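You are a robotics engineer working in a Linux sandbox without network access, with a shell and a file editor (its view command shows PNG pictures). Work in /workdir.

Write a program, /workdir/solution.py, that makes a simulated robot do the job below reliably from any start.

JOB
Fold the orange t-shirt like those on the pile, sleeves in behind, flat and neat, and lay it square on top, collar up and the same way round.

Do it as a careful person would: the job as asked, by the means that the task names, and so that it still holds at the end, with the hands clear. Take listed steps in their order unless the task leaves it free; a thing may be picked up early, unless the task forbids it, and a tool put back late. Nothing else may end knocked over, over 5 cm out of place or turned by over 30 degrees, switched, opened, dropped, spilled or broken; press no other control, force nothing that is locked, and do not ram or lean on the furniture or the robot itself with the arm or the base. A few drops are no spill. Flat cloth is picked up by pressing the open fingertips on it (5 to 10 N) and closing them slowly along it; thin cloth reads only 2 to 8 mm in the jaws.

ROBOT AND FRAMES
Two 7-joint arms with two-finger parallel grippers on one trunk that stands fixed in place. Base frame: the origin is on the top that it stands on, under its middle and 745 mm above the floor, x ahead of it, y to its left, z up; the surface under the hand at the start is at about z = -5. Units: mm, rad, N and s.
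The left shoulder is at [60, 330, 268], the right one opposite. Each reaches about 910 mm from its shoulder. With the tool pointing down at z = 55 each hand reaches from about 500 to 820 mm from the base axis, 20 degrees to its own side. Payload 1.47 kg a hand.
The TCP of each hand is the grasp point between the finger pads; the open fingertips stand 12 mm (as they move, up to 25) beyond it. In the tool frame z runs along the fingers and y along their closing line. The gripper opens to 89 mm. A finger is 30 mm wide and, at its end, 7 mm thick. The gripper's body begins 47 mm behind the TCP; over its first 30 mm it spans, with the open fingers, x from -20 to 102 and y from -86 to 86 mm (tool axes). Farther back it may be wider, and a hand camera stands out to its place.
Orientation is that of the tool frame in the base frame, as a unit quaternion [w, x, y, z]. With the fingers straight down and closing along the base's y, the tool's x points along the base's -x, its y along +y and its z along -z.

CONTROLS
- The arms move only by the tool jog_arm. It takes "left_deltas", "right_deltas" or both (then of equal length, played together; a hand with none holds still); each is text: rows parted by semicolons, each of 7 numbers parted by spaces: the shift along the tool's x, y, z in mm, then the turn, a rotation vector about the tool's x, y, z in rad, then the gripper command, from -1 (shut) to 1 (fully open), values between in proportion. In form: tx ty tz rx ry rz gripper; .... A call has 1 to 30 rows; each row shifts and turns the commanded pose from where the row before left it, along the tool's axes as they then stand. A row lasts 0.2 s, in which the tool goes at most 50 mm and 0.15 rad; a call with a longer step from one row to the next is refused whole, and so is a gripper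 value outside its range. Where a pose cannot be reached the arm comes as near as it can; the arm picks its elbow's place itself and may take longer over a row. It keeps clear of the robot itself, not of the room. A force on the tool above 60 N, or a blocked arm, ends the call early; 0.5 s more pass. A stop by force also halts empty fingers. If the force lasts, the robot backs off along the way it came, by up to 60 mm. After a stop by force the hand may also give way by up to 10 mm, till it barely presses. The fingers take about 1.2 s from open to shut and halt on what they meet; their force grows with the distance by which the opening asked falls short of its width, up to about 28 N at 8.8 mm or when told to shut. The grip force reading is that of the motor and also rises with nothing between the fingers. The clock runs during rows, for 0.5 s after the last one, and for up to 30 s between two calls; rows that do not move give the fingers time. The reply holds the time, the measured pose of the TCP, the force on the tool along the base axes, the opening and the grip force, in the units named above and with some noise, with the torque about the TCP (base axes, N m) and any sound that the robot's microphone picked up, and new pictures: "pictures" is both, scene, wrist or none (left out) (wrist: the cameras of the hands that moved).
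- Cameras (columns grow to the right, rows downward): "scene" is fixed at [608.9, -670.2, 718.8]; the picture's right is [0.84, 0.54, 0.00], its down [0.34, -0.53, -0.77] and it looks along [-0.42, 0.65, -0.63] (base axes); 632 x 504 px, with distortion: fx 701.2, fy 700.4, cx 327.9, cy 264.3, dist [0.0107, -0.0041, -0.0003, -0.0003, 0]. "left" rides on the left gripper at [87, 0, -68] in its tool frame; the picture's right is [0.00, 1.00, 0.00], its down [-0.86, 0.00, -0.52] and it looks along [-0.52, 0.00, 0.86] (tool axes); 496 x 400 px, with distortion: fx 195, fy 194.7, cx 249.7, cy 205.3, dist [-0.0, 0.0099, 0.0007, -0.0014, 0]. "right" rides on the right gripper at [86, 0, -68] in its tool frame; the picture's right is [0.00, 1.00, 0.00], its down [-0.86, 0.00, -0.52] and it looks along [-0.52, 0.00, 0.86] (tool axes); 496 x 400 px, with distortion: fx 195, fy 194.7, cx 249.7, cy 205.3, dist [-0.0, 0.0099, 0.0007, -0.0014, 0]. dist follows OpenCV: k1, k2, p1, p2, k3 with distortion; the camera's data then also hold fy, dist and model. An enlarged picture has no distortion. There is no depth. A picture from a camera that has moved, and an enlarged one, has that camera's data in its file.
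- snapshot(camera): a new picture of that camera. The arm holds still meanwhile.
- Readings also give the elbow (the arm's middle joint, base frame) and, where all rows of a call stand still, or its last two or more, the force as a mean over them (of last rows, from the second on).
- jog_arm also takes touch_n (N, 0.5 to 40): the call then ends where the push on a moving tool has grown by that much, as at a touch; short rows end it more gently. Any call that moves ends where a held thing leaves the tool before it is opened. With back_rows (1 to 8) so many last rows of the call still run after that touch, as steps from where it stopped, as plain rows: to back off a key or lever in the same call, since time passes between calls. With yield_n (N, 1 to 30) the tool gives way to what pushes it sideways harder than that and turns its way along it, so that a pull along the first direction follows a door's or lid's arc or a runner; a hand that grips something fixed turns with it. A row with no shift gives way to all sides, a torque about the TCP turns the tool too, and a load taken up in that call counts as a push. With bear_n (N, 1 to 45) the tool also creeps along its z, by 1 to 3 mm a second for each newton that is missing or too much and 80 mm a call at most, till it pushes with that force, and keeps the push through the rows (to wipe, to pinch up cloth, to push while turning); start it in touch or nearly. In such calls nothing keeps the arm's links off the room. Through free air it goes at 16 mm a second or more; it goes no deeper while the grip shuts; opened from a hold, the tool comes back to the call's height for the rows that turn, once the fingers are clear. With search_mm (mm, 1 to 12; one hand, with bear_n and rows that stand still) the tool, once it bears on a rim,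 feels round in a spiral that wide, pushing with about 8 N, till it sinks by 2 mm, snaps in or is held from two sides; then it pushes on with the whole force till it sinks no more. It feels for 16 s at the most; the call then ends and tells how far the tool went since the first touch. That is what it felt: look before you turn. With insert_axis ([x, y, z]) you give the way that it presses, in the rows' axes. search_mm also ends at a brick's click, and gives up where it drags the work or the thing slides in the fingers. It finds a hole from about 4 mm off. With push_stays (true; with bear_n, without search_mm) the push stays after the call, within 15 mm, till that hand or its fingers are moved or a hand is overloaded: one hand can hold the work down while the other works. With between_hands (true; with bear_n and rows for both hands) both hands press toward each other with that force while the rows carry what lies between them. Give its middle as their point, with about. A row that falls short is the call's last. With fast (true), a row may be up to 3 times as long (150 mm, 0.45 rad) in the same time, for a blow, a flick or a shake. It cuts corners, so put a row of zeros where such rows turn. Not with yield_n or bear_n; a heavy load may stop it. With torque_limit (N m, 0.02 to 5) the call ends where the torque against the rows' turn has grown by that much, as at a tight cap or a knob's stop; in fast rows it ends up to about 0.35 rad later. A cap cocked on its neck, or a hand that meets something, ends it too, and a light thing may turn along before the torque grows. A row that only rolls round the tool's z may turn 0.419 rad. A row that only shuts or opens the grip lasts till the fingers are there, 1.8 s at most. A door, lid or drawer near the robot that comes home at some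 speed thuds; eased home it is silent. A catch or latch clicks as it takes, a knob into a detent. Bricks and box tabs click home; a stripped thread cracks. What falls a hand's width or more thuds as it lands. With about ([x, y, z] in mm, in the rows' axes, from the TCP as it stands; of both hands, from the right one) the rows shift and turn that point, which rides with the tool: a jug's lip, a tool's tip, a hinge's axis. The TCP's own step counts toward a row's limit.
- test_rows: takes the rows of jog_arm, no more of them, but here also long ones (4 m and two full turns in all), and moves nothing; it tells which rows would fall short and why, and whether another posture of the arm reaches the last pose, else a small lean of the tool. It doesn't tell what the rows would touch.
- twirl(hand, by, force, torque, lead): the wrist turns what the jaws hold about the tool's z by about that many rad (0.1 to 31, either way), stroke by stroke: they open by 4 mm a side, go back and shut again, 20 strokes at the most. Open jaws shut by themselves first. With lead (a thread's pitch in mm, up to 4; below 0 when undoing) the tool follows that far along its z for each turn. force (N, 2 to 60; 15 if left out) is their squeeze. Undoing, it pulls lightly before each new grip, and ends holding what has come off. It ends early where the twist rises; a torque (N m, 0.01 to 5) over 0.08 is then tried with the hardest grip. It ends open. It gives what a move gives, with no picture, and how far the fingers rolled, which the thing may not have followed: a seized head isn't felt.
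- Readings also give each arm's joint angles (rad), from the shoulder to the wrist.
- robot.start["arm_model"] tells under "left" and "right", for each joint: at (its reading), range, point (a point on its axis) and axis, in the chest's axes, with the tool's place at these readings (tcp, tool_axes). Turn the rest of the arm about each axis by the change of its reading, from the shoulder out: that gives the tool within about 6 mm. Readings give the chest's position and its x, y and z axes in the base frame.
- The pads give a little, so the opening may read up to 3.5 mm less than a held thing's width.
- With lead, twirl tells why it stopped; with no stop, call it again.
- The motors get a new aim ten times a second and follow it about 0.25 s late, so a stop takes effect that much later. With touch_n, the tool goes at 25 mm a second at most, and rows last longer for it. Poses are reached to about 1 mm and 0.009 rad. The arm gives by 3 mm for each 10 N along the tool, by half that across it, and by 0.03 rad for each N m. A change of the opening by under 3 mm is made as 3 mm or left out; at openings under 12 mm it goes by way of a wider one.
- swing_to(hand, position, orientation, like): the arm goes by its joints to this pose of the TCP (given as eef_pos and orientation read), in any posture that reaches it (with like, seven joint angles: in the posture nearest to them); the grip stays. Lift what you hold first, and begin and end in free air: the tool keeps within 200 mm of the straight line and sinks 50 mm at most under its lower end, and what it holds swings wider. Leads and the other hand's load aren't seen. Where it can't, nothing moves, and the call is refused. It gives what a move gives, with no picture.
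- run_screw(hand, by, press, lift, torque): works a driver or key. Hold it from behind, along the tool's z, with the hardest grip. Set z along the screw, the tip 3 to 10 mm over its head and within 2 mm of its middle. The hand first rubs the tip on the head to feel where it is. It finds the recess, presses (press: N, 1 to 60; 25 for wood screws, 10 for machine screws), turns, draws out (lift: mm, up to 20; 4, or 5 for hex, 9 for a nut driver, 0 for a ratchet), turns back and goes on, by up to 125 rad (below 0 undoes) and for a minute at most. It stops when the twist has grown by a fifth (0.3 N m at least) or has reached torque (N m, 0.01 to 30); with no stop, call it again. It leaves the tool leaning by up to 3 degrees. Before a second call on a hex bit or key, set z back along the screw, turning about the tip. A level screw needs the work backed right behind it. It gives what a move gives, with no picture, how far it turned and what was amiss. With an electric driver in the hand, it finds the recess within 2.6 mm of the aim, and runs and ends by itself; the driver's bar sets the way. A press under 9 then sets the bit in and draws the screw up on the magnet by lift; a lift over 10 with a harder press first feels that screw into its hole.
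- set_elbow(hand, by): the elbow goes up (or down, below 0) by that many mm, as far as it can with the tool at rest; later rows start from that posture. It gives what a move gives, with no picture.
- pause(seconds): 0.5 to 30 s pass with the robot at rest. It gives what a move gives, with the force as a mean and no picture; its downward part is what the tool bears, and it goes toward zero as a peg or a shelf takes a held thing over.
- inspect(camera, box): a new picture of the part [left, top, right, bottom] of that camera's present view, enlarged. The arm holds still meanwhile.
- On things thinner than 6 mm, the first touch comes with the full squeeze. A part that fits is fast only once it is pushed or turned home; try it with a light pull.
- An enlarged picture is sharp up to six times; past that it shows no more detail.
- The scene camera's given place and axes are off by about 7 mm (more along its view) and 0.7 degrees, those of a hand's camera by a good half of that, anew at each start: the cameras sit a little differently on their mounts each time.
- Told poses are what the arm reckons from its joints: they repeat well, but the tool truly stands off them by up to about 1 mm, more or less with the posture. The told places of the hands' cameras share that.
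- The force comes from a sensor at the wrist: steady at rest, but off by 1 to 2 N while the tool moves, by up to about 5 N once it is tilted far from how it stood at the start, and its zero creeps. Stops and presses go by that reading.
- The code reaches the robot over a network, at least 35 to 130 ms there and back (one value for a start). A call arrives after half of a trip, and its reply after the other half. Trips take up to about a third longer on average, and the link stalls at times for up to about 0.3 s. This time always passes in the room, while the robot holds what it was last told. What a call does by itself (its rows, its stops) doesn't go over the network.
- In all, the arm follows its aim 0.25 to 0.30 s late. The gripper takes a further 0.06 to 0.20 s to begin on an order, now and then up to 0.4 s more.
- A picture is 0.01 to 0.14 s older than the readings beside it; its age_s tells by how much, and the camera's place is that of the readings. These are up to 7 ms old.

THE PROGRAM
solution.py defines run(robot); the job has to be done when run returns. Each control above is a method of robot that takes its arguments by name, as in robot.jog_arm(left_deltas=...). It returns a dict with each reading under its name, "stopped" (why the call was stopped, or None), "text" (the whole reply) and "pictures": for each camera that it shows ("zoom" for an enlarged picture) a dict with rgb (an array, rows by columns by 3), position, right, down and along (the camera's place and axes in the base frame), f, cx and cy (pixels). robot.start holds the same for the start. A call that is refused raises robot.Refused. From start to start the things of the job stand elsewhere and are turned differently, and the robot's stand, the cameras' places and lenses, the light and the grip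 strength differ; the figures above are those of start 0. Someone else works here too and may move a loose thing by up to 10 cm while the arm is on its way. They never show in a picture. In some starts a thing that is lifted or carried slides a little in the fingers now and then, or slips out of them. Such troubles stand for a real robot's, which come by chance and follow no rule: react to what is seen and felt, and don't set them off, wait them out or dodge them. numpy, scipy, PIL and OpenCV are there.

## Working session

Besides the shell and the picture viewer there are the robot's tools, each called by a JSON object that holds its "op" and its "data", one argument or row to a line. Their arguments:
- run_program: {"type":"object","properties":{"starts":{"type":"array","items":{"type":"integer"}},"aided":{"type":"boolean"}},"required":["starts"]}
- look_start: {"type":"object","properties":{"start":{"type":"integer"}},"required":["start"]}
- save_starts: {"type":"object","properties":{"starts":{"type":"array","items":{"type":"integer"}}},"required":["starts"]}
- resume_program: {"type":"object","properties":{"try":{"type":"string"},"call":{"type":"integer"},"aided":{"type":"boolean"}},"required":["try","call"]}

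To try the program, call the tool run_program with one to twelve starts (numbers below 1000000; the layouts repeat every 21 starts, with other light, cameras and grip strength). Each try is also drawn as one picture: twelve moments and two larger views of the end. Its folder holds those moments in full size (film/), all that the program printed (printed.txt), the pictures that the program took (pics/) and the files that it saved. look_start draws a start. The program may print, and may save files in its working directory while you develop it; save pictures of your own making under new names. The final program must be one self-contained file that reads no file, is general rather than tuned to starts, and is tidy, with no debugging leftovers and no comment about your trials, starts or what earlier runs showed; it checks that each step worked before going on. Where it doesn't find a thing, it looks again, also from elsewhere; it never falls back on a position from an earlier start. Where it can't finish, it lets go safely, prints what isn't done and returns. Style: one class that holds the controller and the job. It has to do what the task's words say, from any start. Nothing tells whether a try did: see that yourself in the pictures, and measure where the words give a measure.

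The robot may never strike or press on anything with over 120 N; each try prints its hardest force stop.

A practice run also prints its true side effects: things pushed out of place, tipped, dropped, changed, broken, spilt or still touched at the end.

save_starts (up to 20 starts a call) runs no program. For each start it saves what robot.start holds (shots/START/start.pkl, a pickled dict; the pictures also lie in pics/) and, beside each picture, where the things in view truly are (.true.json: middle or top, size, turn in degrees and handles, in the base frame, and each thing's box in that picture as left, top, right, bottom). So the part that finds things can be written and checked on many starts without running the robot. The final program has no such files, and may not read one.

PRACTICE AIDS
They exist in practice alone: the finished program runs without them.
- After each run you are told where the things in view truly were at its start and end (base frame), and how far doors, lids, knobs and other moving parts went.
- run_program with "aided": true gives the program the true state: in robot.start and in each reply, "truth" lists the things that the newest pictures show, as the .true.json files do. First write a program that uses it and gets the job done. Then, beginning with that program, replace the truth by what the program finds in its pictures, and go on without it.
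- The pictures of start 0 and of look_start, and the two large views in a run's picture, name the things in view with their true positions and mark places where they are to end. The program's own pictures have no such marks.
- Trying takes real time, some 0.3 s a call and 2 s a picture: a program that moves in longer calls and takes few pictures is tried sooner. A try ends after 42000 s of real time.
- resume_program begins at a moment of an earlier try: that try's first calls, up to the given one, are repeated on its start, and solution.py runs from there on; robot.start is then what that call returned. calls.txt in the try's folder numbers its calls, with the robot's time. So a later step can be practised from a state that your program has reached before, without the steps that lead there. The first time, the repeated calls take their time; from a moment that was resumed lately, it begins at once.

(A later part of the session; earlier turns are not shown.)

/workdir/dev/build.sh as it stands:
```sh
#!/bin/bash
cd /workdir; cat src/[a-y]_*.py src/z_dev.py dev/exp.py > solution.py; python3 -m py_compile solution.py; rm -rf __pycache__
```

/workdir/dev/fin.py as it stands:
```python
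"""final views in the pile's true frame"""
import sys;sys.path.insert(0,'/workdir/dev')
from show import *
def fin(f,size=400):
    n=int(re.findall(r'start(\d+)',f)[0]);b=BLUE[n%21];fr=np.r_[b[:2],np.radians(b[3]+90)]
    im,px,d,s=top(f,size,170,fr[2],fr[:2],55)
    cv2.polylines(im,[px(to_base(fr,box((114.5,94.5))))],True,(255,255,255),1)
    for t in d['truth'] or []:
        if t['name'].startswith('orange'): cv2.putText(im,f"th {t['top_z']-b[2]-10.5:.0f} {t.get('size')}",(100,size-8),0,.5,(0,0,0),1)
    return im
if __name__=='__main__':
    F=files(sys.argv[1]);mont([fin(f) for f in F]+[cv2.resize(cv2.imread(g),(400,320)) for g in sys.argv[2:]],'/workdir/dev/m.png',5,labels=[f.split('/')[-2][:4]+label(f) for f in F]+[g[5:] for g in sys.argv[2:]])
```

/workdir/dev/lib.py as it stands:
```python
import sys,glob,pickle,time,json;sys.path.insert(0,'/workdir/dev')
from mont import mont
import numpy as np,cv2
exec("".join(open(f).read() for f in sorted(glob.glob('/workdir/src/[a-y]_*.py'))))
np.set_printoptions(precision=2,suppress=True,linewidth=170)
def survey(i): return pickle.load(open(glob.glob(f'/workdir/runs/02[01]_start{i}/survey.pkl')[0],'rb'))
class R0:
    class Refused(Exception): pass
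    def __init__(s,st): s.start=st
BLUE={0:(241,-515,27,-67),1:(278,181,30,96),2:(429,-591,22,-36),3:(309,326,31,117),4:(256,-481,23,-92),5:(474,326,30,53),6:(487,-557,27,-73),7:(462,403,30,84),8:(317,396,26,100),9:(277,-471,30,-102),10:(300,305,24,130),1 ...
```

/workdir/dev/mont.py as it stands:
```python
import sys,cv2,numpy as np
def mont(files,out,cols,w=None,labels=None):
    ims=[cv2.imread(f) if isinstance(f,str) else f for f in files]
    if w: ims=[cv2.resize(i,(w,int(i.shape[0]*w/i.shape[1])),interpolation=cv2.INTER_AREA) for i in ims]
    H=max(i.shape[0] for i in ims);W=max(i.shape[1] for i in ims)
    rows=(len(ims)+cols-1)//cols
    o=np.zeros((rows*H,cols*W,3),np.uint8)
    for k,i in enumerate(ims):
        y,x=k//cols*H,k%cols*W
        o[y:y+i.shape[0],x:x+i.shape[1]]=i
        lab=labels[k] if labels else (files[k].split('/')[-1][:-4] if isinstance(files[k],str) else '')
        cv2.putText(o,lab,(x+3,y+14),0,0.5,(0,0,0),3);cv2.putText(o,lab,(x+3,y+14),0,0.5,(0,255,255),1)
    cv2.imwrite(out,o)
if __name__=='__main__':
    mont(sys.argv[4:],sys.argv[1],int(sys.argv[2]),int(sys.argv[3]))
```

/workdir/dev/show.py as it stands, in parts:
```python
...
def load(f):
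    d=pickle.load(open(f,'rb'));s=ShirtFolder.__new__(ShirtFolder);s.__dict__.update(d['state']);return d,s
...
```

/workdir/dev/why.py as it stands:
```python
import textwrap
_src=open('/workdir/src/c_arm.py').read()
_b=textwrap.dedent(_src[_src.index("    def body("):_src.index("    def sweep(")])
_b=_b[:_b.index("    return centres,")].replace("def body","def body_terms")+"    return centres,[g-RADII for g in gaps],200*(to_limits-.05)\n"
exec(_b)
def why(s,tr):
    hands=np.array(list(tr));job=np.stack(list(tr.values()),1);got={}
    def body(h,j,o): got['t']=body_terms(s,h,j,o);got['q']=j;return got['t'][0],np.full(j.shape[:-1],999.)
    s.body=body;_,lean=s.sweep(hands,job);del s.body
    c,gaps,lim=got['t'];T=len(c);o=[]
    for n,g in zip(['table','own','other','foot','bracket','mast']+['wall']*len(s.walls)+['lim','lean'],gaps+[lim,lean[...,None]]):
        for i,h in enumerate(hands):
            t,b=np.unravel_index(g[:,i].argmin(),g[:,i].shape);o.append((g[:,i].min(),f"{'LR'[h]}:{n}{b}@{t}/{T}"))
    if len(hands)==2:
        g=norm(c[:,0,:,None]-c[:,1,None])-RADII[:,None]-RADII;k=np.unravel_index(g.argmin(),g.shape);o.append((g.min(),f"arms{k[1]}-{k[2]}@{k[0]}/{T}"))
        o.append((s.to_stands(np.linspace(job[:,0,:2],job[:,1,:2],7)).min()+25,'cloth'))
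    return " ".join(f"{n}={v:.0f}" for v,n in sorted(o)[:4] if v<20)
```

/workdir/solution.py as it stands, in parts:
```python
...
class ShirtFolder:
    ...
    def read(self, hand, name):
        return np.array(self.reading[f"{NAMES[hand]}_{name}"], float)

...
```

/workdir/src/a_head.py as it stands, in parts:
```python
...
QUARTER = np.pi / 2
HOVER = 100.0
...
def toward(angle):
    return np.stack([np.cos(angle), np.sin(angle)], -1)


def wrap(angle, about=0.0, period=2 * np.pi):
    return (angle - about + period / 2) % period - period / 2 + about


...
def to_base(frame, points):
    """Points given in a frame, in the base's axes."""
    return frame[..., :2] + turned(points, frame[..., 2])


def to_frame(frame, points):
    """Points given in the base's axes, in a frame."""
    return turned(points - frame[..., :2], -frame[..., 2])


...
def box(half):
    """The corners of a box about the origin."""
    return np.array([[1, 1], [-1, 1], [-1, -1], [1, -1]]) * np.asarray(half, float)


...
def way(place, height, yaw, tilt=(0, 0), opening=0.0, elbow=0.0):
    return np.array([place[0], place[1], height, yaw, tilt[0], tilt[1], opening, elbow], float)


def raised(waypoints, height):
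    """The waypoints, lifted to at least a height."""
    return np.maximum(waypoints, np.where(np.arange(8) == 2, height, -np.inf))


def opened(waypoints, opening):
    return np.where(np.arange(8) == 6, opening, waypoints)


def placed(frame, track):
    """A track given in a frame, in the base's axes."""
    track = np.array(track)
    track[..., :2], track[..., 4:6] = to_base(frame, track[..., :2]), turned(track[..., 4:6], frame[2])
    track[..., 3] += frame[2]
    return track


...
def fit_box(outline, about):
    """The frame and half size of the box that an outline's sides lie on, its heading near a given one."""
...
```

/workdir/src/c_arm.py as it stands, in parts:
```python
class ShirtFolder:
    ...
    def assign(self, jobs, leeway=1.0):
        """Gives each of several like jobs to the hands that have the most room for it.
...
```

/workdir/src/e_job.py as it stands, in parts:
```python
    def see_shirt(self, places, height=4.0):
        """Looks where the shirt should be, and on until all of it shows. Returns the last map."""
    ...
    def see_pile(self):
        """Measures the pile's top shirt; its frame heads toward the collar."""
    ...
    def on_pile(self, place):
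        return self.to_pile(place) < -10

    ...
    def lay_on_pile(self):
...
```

```bash
cd /workdir && python3 -c "
import sys;sys.path.insert(0,'dev')
from lib import *
F=sorted(glob.glob('runs/023_start4/09*.pkl')+glob.glob('runs/0[234]*_start4/1[01]_resumed.pkl'))
ims=[]
for f in F:
    d=pickle.load(open(f,'rb'));im=d['pic']['rgb'][...,::-1];ims.append(cv2.resize(im,(400,400)))
mont(ims,'dev/m.png',5,labels=[f[5:8]+f[-15:] for f in F])
"; for r in 029 031 032 033; do echo == $r; sed -n '/^class Exp/,$p' runs/${r}_*/solution.py | head -24 | cut -c1-220; done
```

```text
== 029
class Exp(Dev):
    def resumed(s, n):
        if n in (25, 9, 51): return s.brush(n)
        packet, half = fit_box(s.shirt, {4: .9, 30: .9, 21: -.95}[n])
        if n == 21:
            turn = wrap(s.pile[2] - packet[2]) - .4
            _, tr = s.assign([np.array([way(packet, 16, packet[2] + QUARTER, opening=89), way(packet, 16, packet[2] + QUARTER + turn, opening=89)])])
            s.approach(tr, 100); (h, t), = tr.items()
            s.move({h: t[:1]}); s.move({h: [t[0]] * 6 + [t[1]]}, bear_n=4)
            outline, _ = s.see_shirt(s.shirt, 14); s.robot.log(f"{packet} {turn}"); packet, half = fit_box(outline, packet[2] + .7 * turn); s.robot.log(f"{packet}")
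        tilt, hs = .55, (55, 50)
        t = s.slide_track(packet, half); m = len(t)
        out = unit(t[0, :2] - packet[:2]); sc = scoop(t[0, :2] + 6 * out, out, t[0, 3], tilt, 56, 22)
        o2 = unit(t[m - 4, :2] - s.pile[:2])
        un = np.array(scoop(t[m - 4, :2] + 24 * o2, o2, t[-1, 3], tilt, 56, 22))[::-1]; un[:, 2] += s.pile_height + 1
        t[m - 6:m - 4, 2] += np.array(hs) - (45, 35); t[1:m - 6, 2] = 25
        t[:, 4:6] = -tilt * toward(t[:, 3] - QUARTER)
        room, tr = s.assign([np.vstack([sc, t[1:m - 4], un, raised(un[-1], 130)])]); (h, t), = tr.items(); s.robot.log(f"{room} {norm(t[0,4:6])} {s.pile_height}")
        s.approach(tr, 100); s.move({h: [raised(t[0], 45), *t[:9]]}, pictures="wrist")
        s.move({h: t[9:-11]}, step=42, pictures="wrist"); s.move({h: t[-11:-9]}, step=30, pictures="wrist")
        s.move({h: t[-9:]})
        s.see_shirt(to_base(s.pile, box(s.pile_half + 10)), s.pile_height + 10)
    def brush(s, n):
        hem = np.array([497, 193, -2.17]); shirt, gap = fit_outline(SHIRT, s.shirt, hem)
== 031
class Exp(Dev):
    def resumed(s, n):
        if n in (25, 9, 51): return s.brush(n)
        packet, half = fit_box(s.shirt, {4: .9, 30: .9, 21: -.95}[n])
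        edge, goal, top = {31: (-QUARTER, s.pile, s.pile_height), 32: (np.pi, np.array([400, -150, 1.5]), 0), 33: (0, s.pile, s.pile_height)}[RUN]
        pts = turned(to_frame(packet, s.shirt), -edge); mid = pts[np.abs(pts[:, 1]) < 15, 0]
        t = carry(packet, goal, top, edge, mid.max(), -mid.min(), .35)
        room, tr = s.assign([t]); (h, t), = tr.items(); s.robot.log(f"{room} {h} {norm(t[0,4:6])} {mid.max()} {mid.min()} {half}")
        s.approach(tr, 100); s.move({h: [raised(t[0], 45), *t[:13]]}, pictures="both")
        s.move({h: t[13:16]}, pictures="both"); s.move({h: t[16:18]}, step=25, pictures="wrist")
        s.move({h: t[18:]})
        s.see_shirt(to_base(goal, box(s.pile_half + 20)), top + 14)
    def brush(s, n):
        hem = np.array([497, 193, -2.17]); shirt, gap = fit_outline(SHIRT, s.shirt, hem)
        for hs in ((8, 5), (3, 3)):
            for side, z in zip((1, -1), hs):
                room, tr = s.assign([placed(shirt, [way((330, 105 * side), z, 0), way((295, 265 * side), z, 0), way((290, 280 * side), 60, 0)])]); s.robot.log(f"room {room}")
                s.approach(tr, 100); s.move({h: [raised(t[0], 25), t[0]] for h, t in tr.items()}); s.move({h: t[1:] for h, t in tr.items()}, step=20)
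            outline, _ = s.see_shirt(to_base(shirt, SHIRT)); shirt, gap = fit_outline(SHIRT, outline, shirt)
== 032
class Exp(Dev):
    def resumed(s, n):
        if n in (25, 9, 51): return s.brush(n)
        packet, half = fit_box(s.shirt, {4: .9, 30: .9, 21: -.95}[n])
        edge, goal, top = {31: (-QUARTER, s.pile, s.pile_height), 32: (np.pi, np.array([400, -150, 1.5]), 0), 33: (0, s.pile, s.pile_height)}[RUN]
        pts = turned(to_frame(packet, s.shirt), -edge); mid = pts[np.abs(pts[:, 1]) < 15, 0]
        t = carry(packet, goal, top, edge, mid.max(), -mid.min(), .35)
        room, tr = s.assign([t]); (h, t), = tr.items(); s.robot.log(f"{room} {h} {norm(t[0,4:6])} {mid.max()} {mid.min()} {half}")
        s.approach(tr, 100); s.move({h: [raised(t[0], 45), *t[:13]]}, pictures="both")
        s.move({h: t[13:16]}, pictures="both"); s.move({h: t[16:18]}, step=25, pictures="wrist")
        s.move({h: t[18:]})
        s.see_shirt(to_base(goal, box(s.pile_half + 20)), top + 14)
    def brush(s, n):
        hem = np.array([497, 193, -2.17]); shirt, gap = fit_outline(SHIRT, s.shirt, hem)
        for hs in ((8, 5), (3, 3)):
            for side, z in zip((1, -1), hs):
                room, tr = s.assign([placed(shirt, [way((330, 105 * side), z, 0), way((295, 265 * side), z, 0), way((290, 280 * side), 60, 0)])]); s.robot.log(f"room {room}")
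                s.approach(tr, 100); s.move({h: [raised(t[0], 25), t[0]] for h, t in tr.items()}); s.move({h: t[1:] for h, t in tr.items()}, step=20)
            outline, _ = s.see_shirt(to_base(shirt, SHIRT)); shirt, gap = fit_outline(SHIRT, outline, shirt)
== 033
class Exp(Dev):
    def resumed(s, n):
        if n in (25, 9, 51): return s.brush(n)
        packet, half = fit_box(s.shirt, {4: .9, 30: .9, 21: -.95}[n])
        edge, goal, top = {31: (-QUARTER, s.pile, s.pile_height), 32: (np.pi, np.array([400, -150, 1.5]), 0), 33: (0, s.pile, s.pile_height)}[RUN]
        pts = turned(to_frame(packet, s.shirt), -edge); mid = pts[np.abs(pts[:, 1]) < 15, 0]
        t = carry(packet, goal, top, edge, mid.max(), -mid.min(), .35)
        room, tr = s.assign([t]); (h, t), = tr.items(); s.robot.log(f"{room} {h} {norm(t[0,4:6])} {mid.max()} {mid.min()} {half}")
        s.approach(tr, 100); s.move({h: [raised(t[0], 45), *t[:13]]}, pictures="both")
        s.move({h: t[13:16]}, pictures="both"); s.move({h: t[16:18]}, step=25, pictures="wrist")
        s.move({h: t[18:]})
        s.see_shirt(to_base(goal, box(s.pile_half + 20)), top + 14)
    def brush(s, n):
        hem = np.array([497, 193, -2.17]); shirt, gap = fit_outline(SHIRT, s.shirt, hem)
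        for hs in ((8, 5), (3, 3)):
            for side, z in zip((1, -1), hs):
                room, tr = s.assign([placed(shirt, [way((330, 105 * side), z, 0), way((295, 265 * side), z, 0), way((290, 280 * side), 60, 0)])]); s.robot.log(f"room {room}")
                s.approach(tr, 100); s.move({h: [raised(t[0], 25), t[0]] for h, t in tr.items()}); s.move({h: t[1:] for h, t in tr.items()}, step=20)
            outline, _ = s.see_shirt(to_base(shirt, SHIRT)); shirt, gap = fit_outline(SHIRT, outline, shirt)
```

View /workdir/dev/m.png

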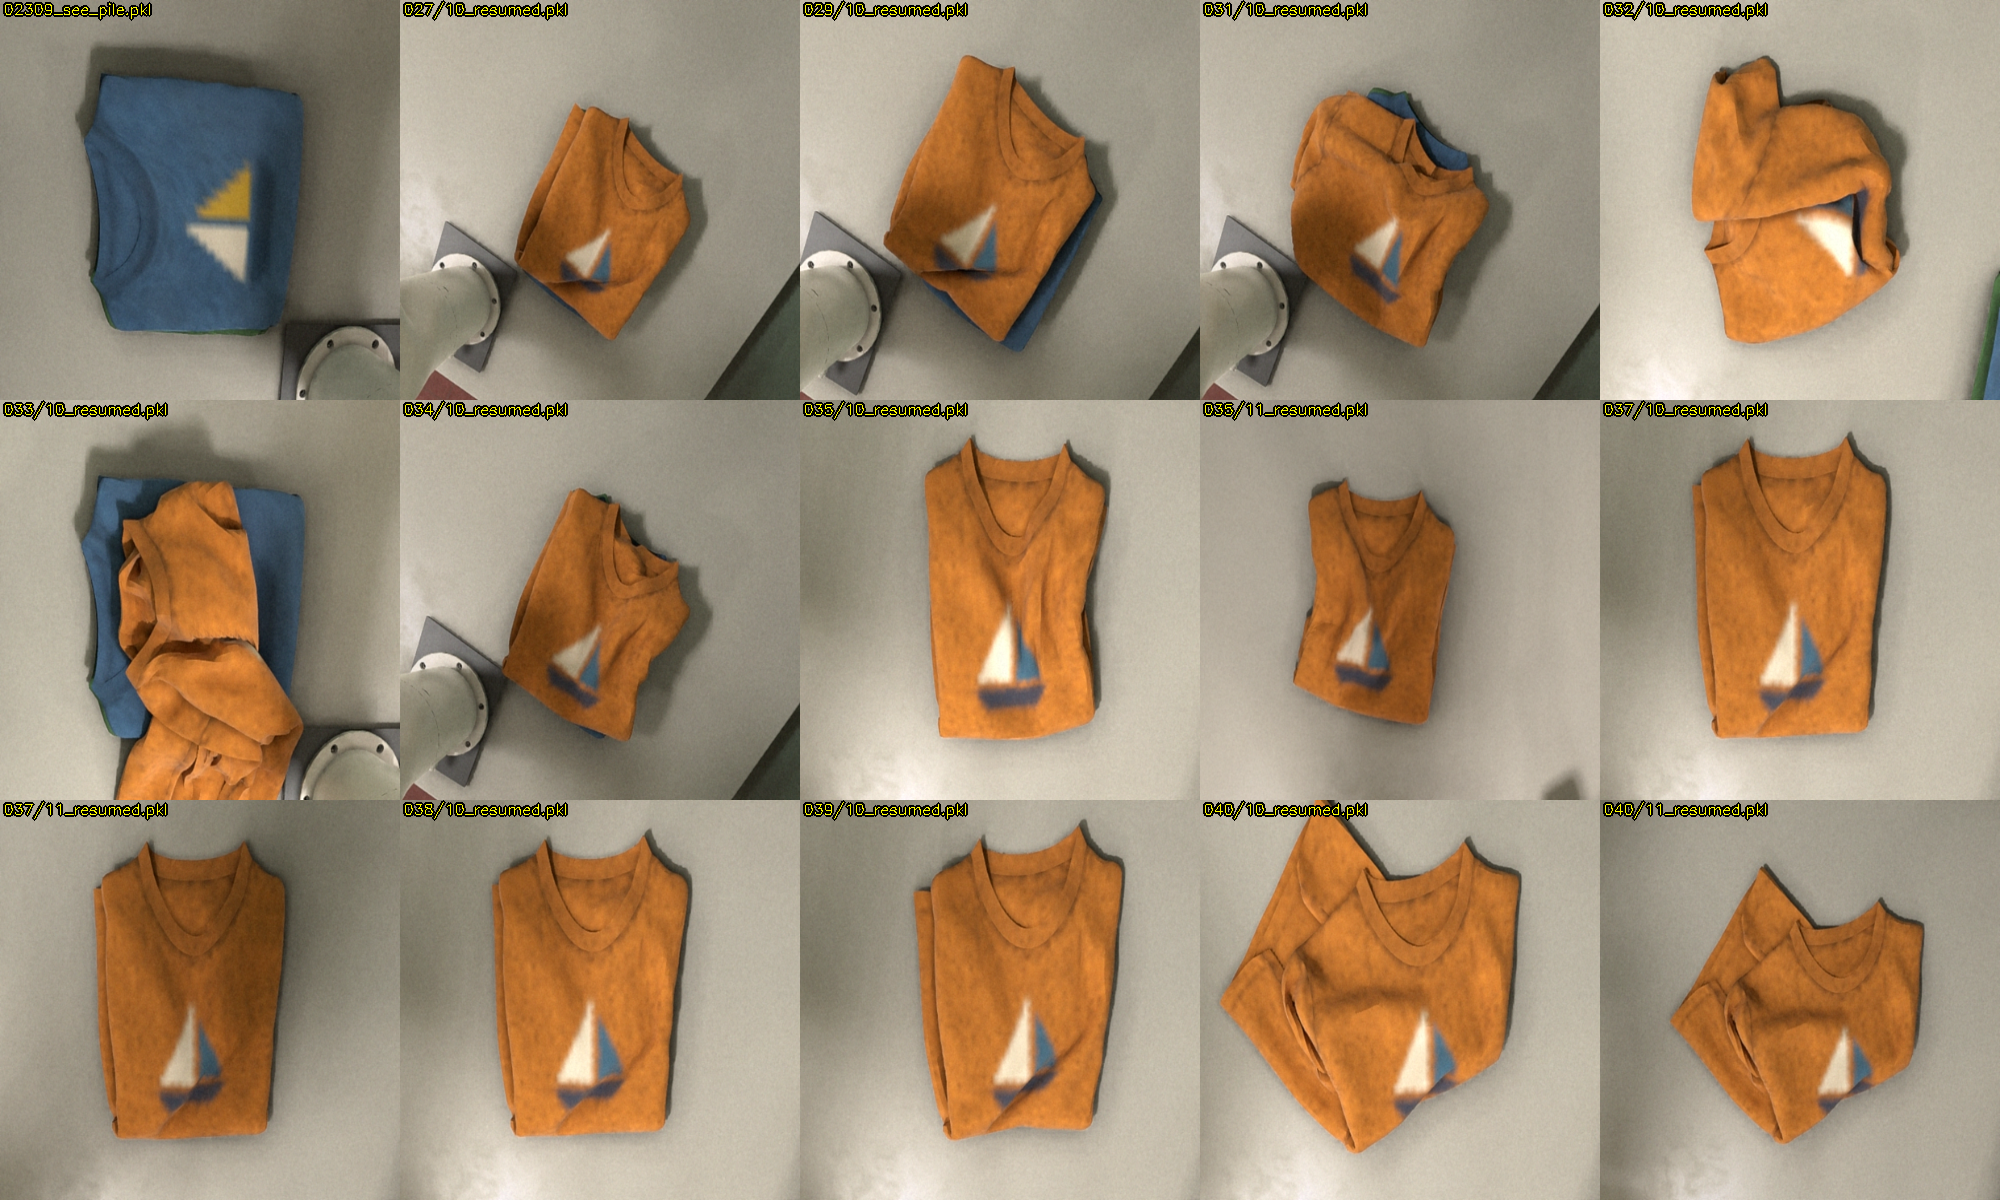

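```bash
cd /workdir && python3 -c "
import sys;sys.path.insert(0,'dev')
from lib import *
F=sorted(glob.glob('runs/023_start4/0[89]*.pkl')+glob.glob('runs/02[6789]_start*/1[01]_resumed.pkl')+glob.glob('runs/03[14]_start4/1[01]_resumed.pkl')+glob.glob('runs/045_start1[456]*/*_stack.pkl'))
for f in F:
    d=pickle.load(open(f,'rb'));print(f,[(t['name'][:6],t.get('centre',t.get('middle')),t.get('yaw',t.get('turn',t.get('yaw_deg'))),t.get('top_z')) for t in d['truth']])
print(d['truth'])
print(pickle.load(open(F[1],'rb'))['truth'])
"
```

```text
runs/023_start4/08_fold_in_half.pkl [('orange', [449.0, 103.0, 6.0], None, 31.0)]
runs/023_start4/09_see_pile.pkl [('orange', [449.0, 103.0, 6.0], None, 31.0)]
runs/027_start4/10_resumed.pkl [('orange', [249.0, -496.0, 47.0], None, 77.0)]
runs/029_start4/10_resumed.pkl [('orange', [250.0, -467.0, 43.0], None, 68.0)]
runs/031_start4/10_resumed.pkl [('orange', [244.0, -473.0, 41.0], None, 80.0)]
runs/034_start4/10_resumed.pkl [('orange', [245.0, -488.0, 49.0], None, 80.0)]
runs/045_start147/10_stack.pkl [('orange', [237.0, -519.0, 51.0], None, 79.0)]
runs/045_start150/12_stack.pkl [('orange', [318.0, 347.0, 58.0], None, 99.0)]
runs/045_start150/13_stack.pkl [('orange', [318.0, 327.0, 58.0], None, 89.0)]
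runs/045_start151/10_stack.pkl [('orange', [248.0, -483.0, 48.0], None, 83.0)]
runs/045_start151/11_stack.pkl [('orange', [249.0, -476.0, 47.0], None, 79.0), ('folded', [256.0, -481.0, 23.0], -92.0, None), ('folded', [267.0, -477.0, 2.0], -95.0, None)]
runs/045_start151/12_stack.pkl [('orange', [244.0, -494.0, 47.0], None, 78.0)]
runs/045_start152/11_stack.pkl [('orange', [484.0, 388.0, 55.0], None, 83.0)]
runs/045_start152/12_stack.pkl [('orange', [476.0, 378.0, 54.0], None, 79.0)]
runs/045_start153/10_stack.pkl [('orange', [475.0, -558.0, 51.0], None, 81.0)]
runs/045_start156/10_stack.pkl [('orange', [267.0, -476.0, 55.0], None, 80.0)]
runs/045_start156/11_stack.pkl [('orange', [269.0, -464.0, 53.0], None, 76.0)]
runs/045_start157/10_stack.pkl [('orange', [299.0, 304.0, 48.0], None, 79.0)]
runs/045_start157/11_stack.pkl [('orange', [304.0, 299.0, 47.0], None, 74.0)]
runs/045_start157/12_stack.pkl [('orange', [296.0, 313.0, 47.0], None, 79.0)]
runs/045_start159/16_stack.pkl [('orange', [333.0, -293.0, 11.0], None, 39.0)]
runs/045_start159/17_stack.pkl [('orange', [333.0, -293.0, 11.0], None, 39.0)]
runs/045_start159/18_stack.pkl [('orange', [333.0, -293.0, 11.0], None, 39.0)]
runs/045_start159/19_stack.pkl [('orange', [333.0, -293.0, 11.0], None, 39.0)]
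runs/045_start159/20_stack.pkl [('orange', [333.0, -293.0, 11.0], None, 39.0)]
runs/045_start159/21_stack.pkl [('orange', [333.0, -293.0, 11.0], None, 39.0)]
runs/045_start159/22_stack.pkl [('orange', [333.0, -293.0, 11.0], None, 39.0)]
runs/045_start159/23_stack.pkl [('orange', [333.0, -293.0, 11.0], None, 39.0)]
runs/045_start159/24_stack.pkl [('orange', [333.0, -293.0, 11.0], None, 39.0)]
runs/045_start159/25_stack.pkl [('orange', [333.0, -293.0, 11.0], None, 39.0)]
runs/045_start159/26_stack.pkl [('orange', [333.0, -293.0, 11.0], None, 39.0)]
runs/045_start159/27_stack.pkl [('orange', [333.0, -293.0, 11.0], None, 39.0)]
runs/045_start161/14_stack.pkl [('orange', [189.0, 154.0, 16.0], None, 53.0)]
runs/045_start161/15_stack.pkl [('orange', [189.0, 154.0, 16.0], None, 53.0)]
runs/045_start161/16_stack.pkl [('orange', [189.0, 154.0, 16.0], None, 53.0)]
runs/045_start165/10_stack.pkl [('orange', [172.0, -86.0, 46.0], None, 69.0)]
[{'name': 'orange t-shirt', 'centre': [172.0, -86.0, 46.0], 'corners': [[87.0, 8.0, 46.0], [68.0, -167.0, 39.0], [259.0, -184.0, 40.0], [282.0, -11.0, 46.0]], 'top_z': 69.0, 'own_corners': [[269.0, -94.0, 42.0], [230.0, -135.0, 41.0], [214.0, -43.0, 58.0], [177.0, -25.0, 41.0]], 'lies_open': 0.25, 'neck': [279.0, -90.0, 34.0]}]
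[{'name': 'orange t-shirt', 'centre': [449.0, 103.0, 6.0], 'corners': [[317.0, 82.0, 10.0], [470.0, -28.0, 3.0], [586.0, 133.0, 2.0], [431.0, 238.0, -4.0]], 'top_z': 31.0, 'own_corners': [[472.0, 188.0, 1.0], [522.0, 150.0, 0.0], [496.0, 65.0, 1.0], [393.0, 108.0, 4.0]], 'lies_open': 0.29, 'neck': [520.0, 191.0, -6.0]}]
```

```bash
cd /workdir && cat > dev/exp.py <<'EOF'
RESUME = {156: "045_start156/09", 157: "045_start157/09", 153: "045_start153/09", 151: "045_start151/09", 147: "045_start147/09"}
ROUNDS = 1
RUN = int(os.getcwd().split("/")[-1][:3]) if "runs" in os.getcwd() else int(os.environ.get("RUN", 0))
P = dict(tilt=.42, widest=56, shift=10, h=125, drag=0, low=12, k=190, over=4)
PLAN = {46: dict(widest=76, shift=20, h=100, drag=40, k=160), 47: dict(h=90, drag=50), 48: dict(h=125, drag=50)}
P.update(PLAN.get(RUN, {}))
def scoop(side, half):
    track = []; tilt = P["tilt"]; widest = P["widest"]; deep = (widest - 20) * np.cos(tilt) - 11
    for share in np.linspace(0, 1, 9):
        o = widest + (20 - widest) * share
        short = 55 - np.sqrt(55 ** 2 - (o / 2 - 8.6) ** 2)
        inward = -10 + (10 + deep) * share + o / 2 * np.cos(tilt) + short * np.sin(tilt)
        height = max((o / 2 + 6) * np.sin(tilt), 9 - o / 2 * np.sin(tilt)) - short * np.cos(tilt)
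        track.append(way((P["shift"], side * (half - inward)), height, 0, (0, -tilt * side), o))
    return np.array([raised(track[0], HOVER)] + track + [opened(track[-1], 0)])
def hoist(side, half):
    g = scoop(side, half)[-1]
    return np.array([g + way((0, side * (9 - r * r / P["k"])), r + 1.5, 0) for r in (P["low"], .4 * P["h"], .72 * P["h"], P["h"])])
class Exp(Dev):
    def vary(s, n): pass
    def tow_routes(s, packet, half, side, turn):
        for cost, frames, climbed in super().tow_routes(packet, half, side, turn):
            frames = frames.copy(); frames[:, :2] -= np.linspace(0, 1, len(frames))[:, None] * P["drag"] * toward(s.pile[2] + side * QUARTER)
            yield cost, frames, climbed
    def tows(self, hems, outline, variety):
        middle, half = fit_box(outline, np.pi)
        points, step_up = to_frame(middle, outline), way((0, 0), self.pile_height + 2, 0)
        waist, costs, jobs = points[np.abs(points[:, 0] - P["shift"]) < 15, 1], [], []
        for hem, side in itertools.product(hems, (1, -1)):
            packet = np.r_[to_base(hem, middle[:2]), hem[2] + middle[2]]
            grip, lift = scoop(side, (side * waist).max()), hoist(side, (side * waist).max())
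            rise, least = np.vstack([grip, lift[:-1]]), wrap(self.pile[2] - packet[2])
            routes = sorted([*self.tow_routes(packet, half, side, least),
                             *self.tow_routes(packet, half, side, least - np.copysign(2 * np.pi, least))],
                            key=lambda route: route[0])
            for rank in range(variety):
                cost, frames, climbed = routes[rank + 200 * rank ** 3 // variety ** 3]
                costs.append(cost)
                at = lambda d: np.r_[to_base(self.pile, (0, d * side)), frames[-1, 2]]
                jobs.append(np.vstack([placed(packet, rise) + self.on_pile(packet[:2]) * step_up,
                                       [placed(frame, lift[-1]) for frame in frames] + np.outer(climbed, step_up) * P.get("climb", .6),
                                       placed(at(7 - P["drag"]), lift[-2::-1]) + step_up,
                                       placed(at(P["over"]), rise[-3::-1]) + step_up]))
        plans = self.assign([job[:, None] for job in jobs], 0)
        totals = np.add(costs, [plan[0] for plan in plans])
        return [(totals[best], *plans[best][1:])
                for best in totals.reshape(len(hems), -1).argmin(1) + 2 * variety * np.arange(len(hems))]
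    def resumed(s, n):
        s.see_pile(); s.lay_on_pile()
        s.see_shirt(to_base(s.pile, box(s.pile_half + 10)), s.pile_height + 8)
EOF
dev/build.sh; cat dev/mock.py dev/dry.py
```

```text
"""dry run: kinematic stand-in that returns canned pictures"""
import sys,os,pickle,json,copy,runpy,numpy as np
from scipy.spatial.transform import Rotation as Rot
sys.path.insert(0,'/workdir/dev')
import base
class Mock:
    class Refused(Exception): pass
    def __init__(s,n):
        s.start=pickle.load(open(f'/workdir/shots/{n%21}/start.pkl','rb'))
        s.start['truth']=json.load(open(f'/workdir/shots/{n%21}/pics/000_scene.true.json'))['things']
        s.st=copy.deepcopy(s.start)
        base.truth(s.st)['own_corners']=[[470,100,0],[400,140,0],[400,-100,290],[400,-200,0]] if n<21 else [[470,100,0],[400,140,0],[420,160,0],[400,-200,0]]
        s.k={h:base.Kin(s.start['arm_model'][h],np.array(s.start['chest position'])) for h in base.HANDS};s.q={h:np.array(s.start[h+'_joint angles']) for h in base.HANDS};s.n=0;s.path=[]
    def check(s,poses):
        for h,(p,R) in poses.items():
            s.q[h],e=s.k[h].ik(p,R,s.q[h],1.0);s.st[h+'_joint angles']=list(s.q[h])
            if e>0.01 and s.warn!=(s.n,h): s.warn=(s.n,h);print('call',s.n,h,'unreachable',p.round(),s.q[h].round(2))
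        s.path.append([s.n,*s.q['left'],*s.q['right'],s.st['left_opening'],s.st['right_opening']])
    warn=None
    def R(s,h): q=s.st[h+'_orientation'];return Rot.from_quat([*q[1:],q[0]]).as_matrix()
    def set(s,h,p,R):
        q=Rot.from_matrix(R).as_quat();s.st[h+'_orientation']=[q[3],*q[:3]];s.st[h+'_eef_pos']=list(map(float,p))
        pic=s.st['pictures'][h];pic['position']=p+R@[87,0,-68];pic['right']=R[:,1];pic['down']=R@[-.857,0,-.515];pic['along']=R@[-.515,0,.857]
    def out(s): return copy.deepcopy(s.st)
    def fake(s,own,neck): t=base.truth(s.st);t['own_corners']=own;t['neck']=neck
    def jog_arm(s,**k):
        s.n+=1;tr={}
        for h in('left','right'):
            if h+'_deltas' in k:
                p,R=np.array(s.st[h+'_eef_pos']),s.R(h);rows=k[h+'_deltas'].split(';');assert len(rows)<=30
                for r in rows:
                    v=np.array(r.split(),float);m=3 if k.get('fast') else 1
                    assert np.linalg.norm(v[:3])<=50*m and abs(v[6])<=1,v
                    assert np.linalg.norm(v[3:6])<=.15*m or (np.abs(v[[0,1,2,3,4]]).max()==0 and abs(v[5])<.419),v
                    p=p+R@v[:3];R=R@Rot.from_rotvec(v[3:6]).as_matrix();tr.setdefault(h,[]).append((p,R))
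                s.set(h,p,R);s.st[h+'_opening']=max(4.5,(v[6]+1)*44.5)
        for i in range(len(rows)): s.check({h:t[i] for h,t in tr.items()})
        s.st['t']=round(s.st['t']+.5+.2*len(rows),1);return s.out()
    def swing_to(s,hand,position,orientation,like=None):
        s.n+=1
        for q in np.linspace(s.q[hand],like,20): s.q[hand]=q;s.check({})
        s.check({hand:(np.array(position),Rot.from_quat([*orientation[1:],orientation[0]]).as_matrix())});s.st['t']=round(s.st['t']+2,1)
        s.set(hand,np.array(position),Rot.from_quat([*orientation[1:],orientation[0]]).as_matrix());return s.out()
    def snapshot(s,camera): return s.out()
    def pause(s,seconds): return s.out()
    def inspect(s,camera,box): o=s.out();o['pictures']['zoom']=o['pictures'][camera];return o
if __name__=='__main__':
    for n in sys.argv[1:]:
        os.makedirs(f'/tmp/mock/start{n}',exist_ok=True);os.chdir(f'/tmp/mock/start{n}')
        m=Mock(int(n));runpy.run_path('/workdir/solution.py')['run'](m);print(n,'ok',m.st['t'])
"""dry run of the job's motions with ideal cloth"""
import sys,os;os.environ['OMP_NUM_THREADS']=os.environ['OPENBLAS_NUM_THREADS']='1';sys.path.insert(0,'/workdir/dev')
from lib import *
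import mock,traceback
exec(open('/workdir/solution.py').read())
ROOMS=pickle.load(open('/workdir/runs/rooms.pkl','rb'))
exec(open('/workdir/dev/why.py').read())
class Dry(Exp):
    def reach_for(s,plan):
        if plan[0]>25: s.robot.log('WHY '+sys._getframe(2).f_code.co_name+' '+why(s,plan[2]))
        s.drawn.append((s.shirt,plan[2]))
        return super().reach_for(plan)
    def approach(s,tracks):
        try: super().approach(tracks)
        except RuntimeError as e:
            L=e.__traceback__.tb_next.tb_frame.f_locals;P=L['postures'];n=L['count']
            print(s.i,'NOWAY final',*[f.round() for f in L['final']]);d=dijkstra(L['costs'],indices=0)[:-1].reshape(n,n);print(' reach',np.isfinite(d).any(1)*1,np.isfinite(d).any(0)*1)
            for h in HANDS:
                print(' ',h,P[h][0],P[h][1],s.body(h,P[h],40)[1].round())
                r=s.swing_rooms(h,P).min(0);print('   from',r[0,:,0].round(),'to goal',r[:,1].max(-1).round())
            raise SystemError
    def survey(s):
        super().survey()
        return [(h,r['pictures'][NAMES[h]]) for r in survey(s.i) for h in HANDS]
    def read_room(s,shots):
        for k in('edges','walls','pile','pile_half'): setattr(s,k,ROOMS[s.i][k])
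        for k in('mount','white'): setattr(s,k,np.array([ROOMS[s.i][k][h] for h in NAMES]))
        s.fake=ROOMS[s.i]['heap'];s.up=False
    def move(s,tracks,**k):
        if 'touch_n' in k:
            (h,t),=tracks.items();t[0][2]=0 if t[0][2]<0 else 40;super().move(tracks);raise RuntimeError('touch')
        super().move(tracks,**k)
    def look(s,places,height=4):
        fr=sys._getframe(2);who=fr.f_code.co_name;L=fr.f_locals;P=np.r_[BLUE[s.i][:2],np.radians(BLUE[s.i][3]+90)]
        if who=='trail_out': s.fake=to_base(s.lastsite,[(0,0),(60,-30),(300,-40),(470,0),(300,50),(60,90),(60,30)])
        elif who=='free_hem': s.fake=to_base(L['site'],[(0,159),(0,-159),(240,-160),(290,-230),(290,230),(240,160)]);s.up=True
        elif who=='turn_over': s.fake=to_base(L['site'],SHIRT[::-1]);s.up=s.up!=L['flip']
        elif who=='fold': s.fake=places;s.up=L['folds']==2
        elif who=='stack' and sys._getframe(1).f_code.co_name=='see_shirt': s.fake=to_base(P,box((109,90)))
        def warmth(shots,centre,half,height):
            cells=centre+mesh(*[np.linspace(-half,half,500)]*2);w=np.zeros((500,500),np.float32)
            def fill(p,v): cv2.fillPoly(w,[((p-centre+half)*499/2/half).round().astype(np.int32)[:,::-1]],v)
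            fill(to_base(P,[(107,87),(-107,87),(-107,-87),(107,-87),(107,-45),(95,0),(107,45)]),-.6);fill(s.fake,1)
            if s.up: fill(centroid(s.fake)+box((20,20)),0)
            return cells,w
        s.warmth=warmth;out=ShirtFolder.look(s,places,height);del s.warmth;return out
def one(n):
    os.makedirs(f'/tmp/mock/start{n}',exist_ok=True);os.chdir(f'/tmp/mock/start{n}')
    m=mock.Mock(n);m.nw=8;s=Dry(Tap(m));s.i=n%21;s.vary(n);s.drawn=[];t0=time.time()
    try: s.do_job()
    except SystemError: pass
    P=np.array(m.path);B=[s.body(h,P[:,1+7*h:8+7*h],P[:,15+h]) for h in HANDS];r=np.array([B[0][1],B[1][1],room_between(B[0][0],B[1][0])])
    print(n,'t',m.st['t'],'calls',m.n,'cpu',round(time.time()-t0),'rooms',*[l.split('room=')[1].split()[0]+'/'+l.split('cost=')[1].split()[0] for l in open('log.txt') if 'HOLD' in l],'sites',*[l.split('cost=')[1].split()[0] for l in open('log.txt') if 'SITE' in l],'least',r.min(1).round(),P[r.argmin(1),0],flush=True)
    im=np.full((280,400,3),255,np.uint8)
    def px(p): p=np.asarray(p);return np.c_[(800-p[:,1])/4,(880-p[:,0])/4].astype(np.int32)
    P=mesh(880-4*np.arange(280.),800-4*np.arange(400.));im[s.clearance(P)<0]=190
    im[(s.walls[:,2]-P@s.walls[:,:2].T).min(-1)<0]=(90,140,90)
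    def draw(p,c,closed=True): cv2.polylines(im,[px(p)],closed,c,1,cv2.LINE_AA)
    draw(to_base(s.pile,[(0,0),(110,0)]),(255,0,0))
    for k,(o,t) in enumerate(s.drawn):
        if k<3 or k in(len(s.drawn)-1,len(s.drawn)-4): draw(o,[(0,0,0),(200,200,0),(200,0,200),(0,120,255)][min(k,3)])
    for h,t in (t if s.drawn else {}).items():
        draw(t,(0,160,0),False)
        for w in t[14:26]: draw(w[:2]+80*unit(w[4:6])+np.outer((110,-110),toward(w[3])),(100,200,100))
    return im
if __name__=='__main__':
    import multiprocessing as mp
    L=list(map(int,sys.argv[1:])) or range(20)
    mont(mp.Pool(2).map(one,L,1),'/workdir/dev/m.png',5,labels=list(map(str,L)))
```

```bash
cd /workdir && cat > dev/res.py <<'EOF'
"""python3 dev/res.py RUN start : plan of a resumed experiment, offline"""
import sys,os;os.environ['RUN']=sys.argv[1];sys.path.insert(0,'/workdir/dev')
from lib import *
exec(open('/workdir/solution.py').read())
n=int(sys.argv[2]);d=pickle.load(open(glob.glob(f"/workdir/runs/{RESUME[n]}*.pkl")[0],"rb"))
s=Exp.__new__(Exp);s.__dict__.update(d['state']);print('call',d['n'])
c,r,t=s.tows([s.frame],to_frame(s.frame,s.shirt),50)[0];(h,t),=t.items();print(c,r,h)
if len(sys.argv)>3: print(np.c_[to_frame(s.pile,t[:,:2]),t[:,2:]])
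EOF
python3 dev/res.py 46 157 v; python3 dev/res.py 47 153;  python3 dev/res.py 48 156
```

```text
call 93
70.44518919604661 9.296922155998253 0
[[224.8  113.92 100.    -0.37  -0.15  -0.39  76.     0.26]
 [224.8  113.92  10.16  -0.37  -0.15  -0.39  76.     0.26]
 [226.9  114.7   10.6   -0.37  -0.15  -0.39  69.     0.26]
 [229.12 115.53  10.73  -0.37  -0.15  -0.39  62.     0.26]
 [231.46 116.4   10.6   -0.37  -0.15  -0.39  55.     0.26]
 [233.89 117.31  10.22  -0.37  -0.15  -0.39  48.     0.26]
 [236.43 118.26   9.62  -0.37  -0.15  -0.39  41.     0.26]
 [239.06 119.23   8.79  -0.37  -0.15  -0.39  34.     0.26]
 [241.77 120.25   7.75  -0.37  -0.15  -0.39  27.     0.26]
 [244.57 121.29   6.51  -0.37  -0.15  -0.39  20.     0.26]
 [244.57 121.29   6.51  -0.37  -0.15  -0.39   0.     0.26]
 [236.98 118.46  20.01  -0.37  -0.15  -0.39   0.     0.26]
 [245.51 121.64  48.01  -0.37  -0.15  -0.39   0.     0.26]
 [266.5  129.46  80.01  -0.37  -0.15  -0.39   0.     0.26]
 [294.71 139.97 108.01  -0.37  -0.15  -0.39   0.     0.26]
 [263.25 128.88 108.01  -0.25  -0.11  -0.41   0.     0.26]
 [226.94 126.98 108.01  -0.13  -0.06  -0.42   0.     0.26]
 [187.96 131.65 108.01  -0.01  -0.    -0.42   0.     0.26]
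 [148.44 140.3  108.01   0.11   0.05  -0.42   0.     0.26]
 [110.55 150.31 108.01   0.23   0.1   -0.41   0.     0.26]
 [ 76.41 159.04 108.01   0.35   0.15  -0.39   0.     0.26]
 [ 48.16 163.85 108.01   0.48   0.19  -0.37   0.     0.26]
 [ 27.92 162.06 108.01   0.6    0.24  -0.35   0.     0.26]
 [ 17.83 150.99 108.01   0.72   0.28  -0.32   0.     0.26]
 [ 20.   127.95 109.99   0.84   0.31  -0.28   0.     0.26]
 [ 20.    61.58 133.63   0.84   0.31  -0.28   0.     0.26]
 [ 20.    18.48 122.71   0.84   0.31  -0.28   0.     0.26]
 [ 20.    -3.92  90.71   0.84   0.31  -0.28   0.     0.26]
 [ 20.   -13.02  62.71   0.84   0.31  -0.28   0.     0.26]
 [ 20.   -50.02  62.71   0.84   0.31  -0.28   0.     0.26]
 [ 20.   -41.92  49.21   0.84   0.31  -0.28   0.     0.26]
 [ 20.   -41.92  49.21   0.84   0.31  -0.28  20.     0.26]
 [ 20.   -44.91  50.45   0.84   0.31  -0.28  27.     0.26]
 [ 20.   -47.8   51.49   0.84   0.31  -0.28  34.     0.26]
 [ 20.   -50.6   52.32   0.84   0.31  -0.28  41.     0.26]
 [ 20.   -53.31  52.92   0.84   0.31  -0.28  48.     0.26]
 [ 20.   -55.91  53.3    0.84   0.31  -0.28  55.     0.26]
 [ 20.   -58.4   53.43   0.84   0.31  -0.28  62.     0.26]
 [ 20.   -60.78  53.3    0.84   0.31  -0.28  69.     0.26]
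 [ 20.   -63.02  52.86   0.84   0.31  -0.28  76.     0.26]
 [ 20.   -63.02 142.7    0.84   0.31  -0.28  76.     0.26]]
call 88
32.03820814859833 36.50789502794053 1
call 92
38.48880165033192 35.881806303817015 1
```

{"op": "resume_program", "data": {
  "try": "045_start157",
  "call": 93,
  "aided": true
}}

```text
start 157: the program ran to its end; ended at 339 s after 11 calls; force stops 0; side effects: none; picture: runs/046_start157/film.png
truly, at the start (base frame, mm): orange t-shirt middle [303.0, -188.0, 18.0], its own corners (two of the hem, then the upper outer ends) [[287.0, -199.0, -6.0], [353.0, -205.0, -6.0], [396.0, -208.0, -2.0], [205.0, -199.0, -7.0]], the middle of its top edge [396.0, -255.0, -6.0], 24% lying open; folded blue t-shirt middle [299.0, 300.0, 23.0], turned 137.0 degrees; folded green t-shirt middle [296.0, 294.0, 2.0], turned 135.0 degrees
truly, at the end (base frame, mm): orange t-shirt middle [302.0, 290.0, 46.0], its own corners (two of the hem, then the upper outer ends) [[259.0, 233.0, 46.0], [232.0, 270.0, 39.0], [310.0, 227.0, 58.0], [301.0, 198.0, 32.0]], the middle of its top edge [197.0, 246.0, 35.0], 25% lying open
```

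{"op": "resume_program", "data": {
  "try": "045_start157",
  "call": 93,
  "aided": true
}}

```text
start 157: the program ran to its end; ended at 343 s after 10 calls; force stops 0; side effects: none; picture: runs/047_start157/film.png
truly, at the start (base frame, mm): orange t-shirt middle [303.0, -188.0, 18.0], its own corners (two of the hem, then the upper outer ends) [[287.0, -199.0, -6.0], [353.0, -205.0, -6.0], [396.0, -208.0, -2.0], [205.0, -199.0, -7.0]], the middle of its top edge [396.0, -255.0, -6.0], 24% lying open; folded blue t-shirt middle [299.0, 300.0, 23.0], turned 137.0 degrees; folded green t-shirt middle [296.0, 294.0, 2.0], turned 135.0 degrees
truly, at the end (base frame, mm): orange t-shirt middle [303.0, 292.0, 41.0], its own corners (two of the hem, then the upper outer ends) [[265.0, 231.0, 44.0], [238.0, 265.0, 39.0], [315.0, 230.0, 42.0], [308.0, 199.0, 24.0]], the middle of its top edge [199.0, 241.0, 36.0], 27% lying open
```

{"op": "resume_program", "data": {
  "try": "045_start157",
  "call": 93,
  "aided": true
}}

```text
start 157: the program ran to its end; ended at 337 s after 10 calls; force stops 0; side effects: none; picture: runs/048_start157/film.png
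truly, at the start (base frame, mm): orange t-shirt middle [303.0, -188.0, 18.0], its own corners (two of the hem, then the upper outer ends) [[287.0, -199.0, -6.0], [353.0, -205.0, -6.0], [396.0, -208.0, -2.0], [205.0, -199.0, -7.0]], the middle of its top edge [396.0, -255.0, -6.0], 24% lying open; folded blue t-shirt middle [299.0, 300.0, 23.0], turned 137.0 degrees; folded green t-shirt middle [296.0, 294.0, 2.0], turned 135.0 degrees
truly, at the end (base frame, mm): orange t-shirt middle [304.0, 294.0, 43.0], its own corners (two of the hem, then the upper outer ends) [[271.0, 227.0, 46.0], [238.0, 266.0, 40.0], [315.0, 229.0, 49.0], [315.0, 198.0, 24.0]], the middle of its top edge [205.0, 247.0, 36.0], 27% lying open
```

```bash
cd /workdir; ls -la --time-style=full-iso runs/04[678]_*/log.txt; tail -qn 2 runs/04[678]_*/log.txt | cut -c1-200; python3 dev/fin.py '045_start157/10,04[678]_*/*resumed'
```

```text
-rw-r--r-- 1 agent agent 1986 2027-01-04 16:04:47.877576404 +0000 runs/046_start157/log.txt
-rw-r--r-- 1 agent agent 1808 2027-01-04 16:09:00.063513382 +0000 runs/047_start157/log.txt
-rw-r--r-- 1 agent agent 1809 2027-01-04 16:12:06.441761820 +0000 runs/048_start157/log.txt
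#103 [166s t=339.3]   move<settle<approach<look<look  301 237 485 o=88.8 F=0 0 0 q=0.6 -0.5 0.0 1.7 -0.3 2.0 2.1 | 234 -99 487 o=88.8 F=-0 0 0 q=0.9 -0.5 0.0 1.7 0.0 1.9 -0.7
#104 [167s t=None] LOOK 11_resumed z=-8.1 own=[[259, 233, 46], [232, 270, 39], [310, 227, 58], [301, 198, 32]] neck=[197, 246, 35] open=0.25 top=80.0
#102 [221s t=342.4]   move<settle<approach<look<look  302 237 486 o=88.8 F=0 1 0 q=0.6 -0.5 0.0 1.7 -0.3 2.0 2.1 | 234 -99 487 o=88.8 F=-0 0 0 q=0.9 -0.5 0.0 1.7 0.0 1.9 -0.7
#103 [221s t=None] LOOK 11_resumed z=-8.1 own=[[265, 231, 44], [238, 265, 39], [315, 230, 42], [308, 199, 24]] neck=[199, 241, 36] open=0.27 top=74.0
#102 [159s t=337.3]   move<settle<approach<look<look  301 238 486 o=88.8 F=0 0 -0 q=0.6 -0.5 0.0 1.7 -0.3 2.0 2.1 | 234 -99 487 o=88.8 F=-0 0 0 q=0.9 -0.5 0.0 1.7 0.0 1.9 -0.7
#103 [160s t=None] LOOK 11_resumed z=-8.1 own=[[271, 227, 46], [238, 266, 40], [315, 229, 49], [315, 198, 24]] neck=[205, 247, 36] open=0.27 top=72.0
```

View /workdir/dev/m.png

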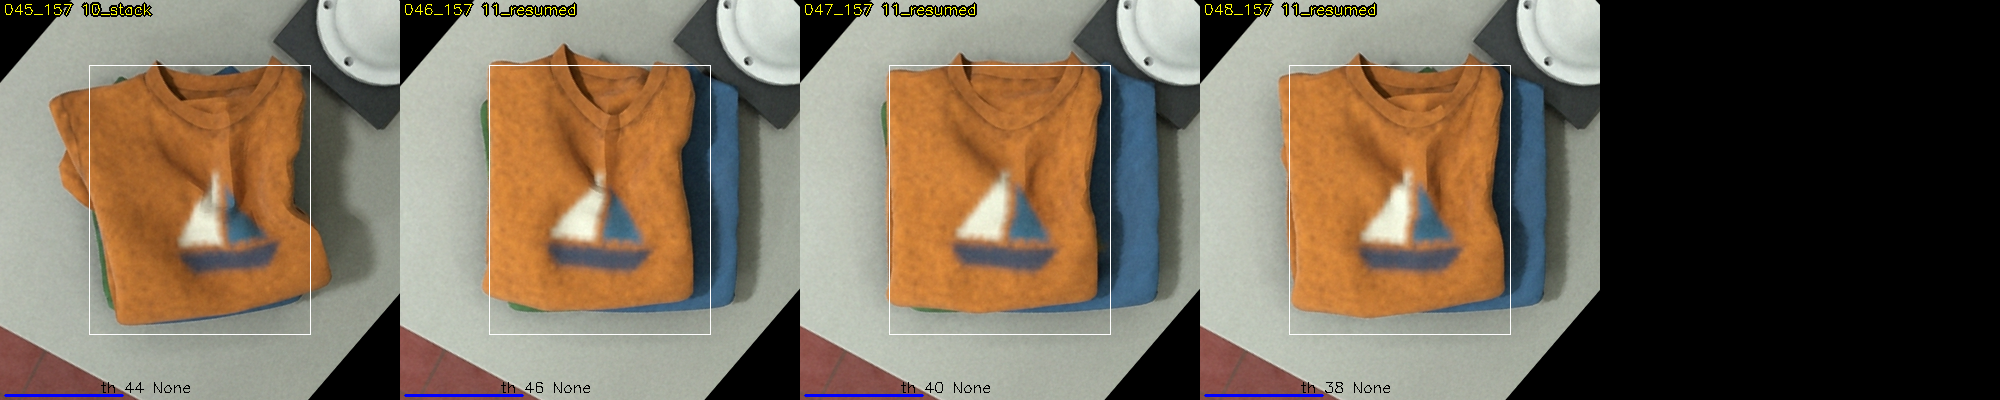

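```bash
cd /workdir && sed -i 's/^PLAN = .*/PLAN = {49: dict(h=90, climb=1), 50: dict(h=65, climb=1), 51: dict(h=125, climb=.6), 52: dict(h=45, climb=1.3)}/' dev/exp.py && dev/build.sh
```

```text
(no output)
```

{"op": "resume_program", "data": {
  "try": "045_start157",
  "call": 93,
  "aided": true
}}

```text
start 157: the program ran to its end; ended at 339 s after 11 calls; force stops 0; side effects: none; picture: runs/049_start157/film.png
truly, at the start (base frame, mm): orange t-shirt middle [303.0, -188.0, 18.0], its own corners (two of the hem, then the upper outer ends) [[287.0, -199.0, -6.0], [353.0, -205.0, -6.0], [396.0, -208.0, -2.0], [205.0, -199.0, -7.0]], the middle of its top edge [396.0, -255.0, -6.0], 24% lying open; folded blue t-shirt middle [299.0, 300.0, 23.0], turned 137.0 degrees; folded green t-shirt middle [296.0, 294.0, 2.0], turned 135.0 degrees
truly, at the end (base frame, mm): orange t-shirt middle [298.0, 297.0, 47.0], its own corners (two of the hem, then the upper outer ends) [[258.0, 236.0, 43.0], [234.0, 267.0, 40.0], [308.0, 237.0, 58.0], [306.0, 202.0, 45.0]], the middle of its top edge [197.0, 248.0, 36.0], 27% lying open
```

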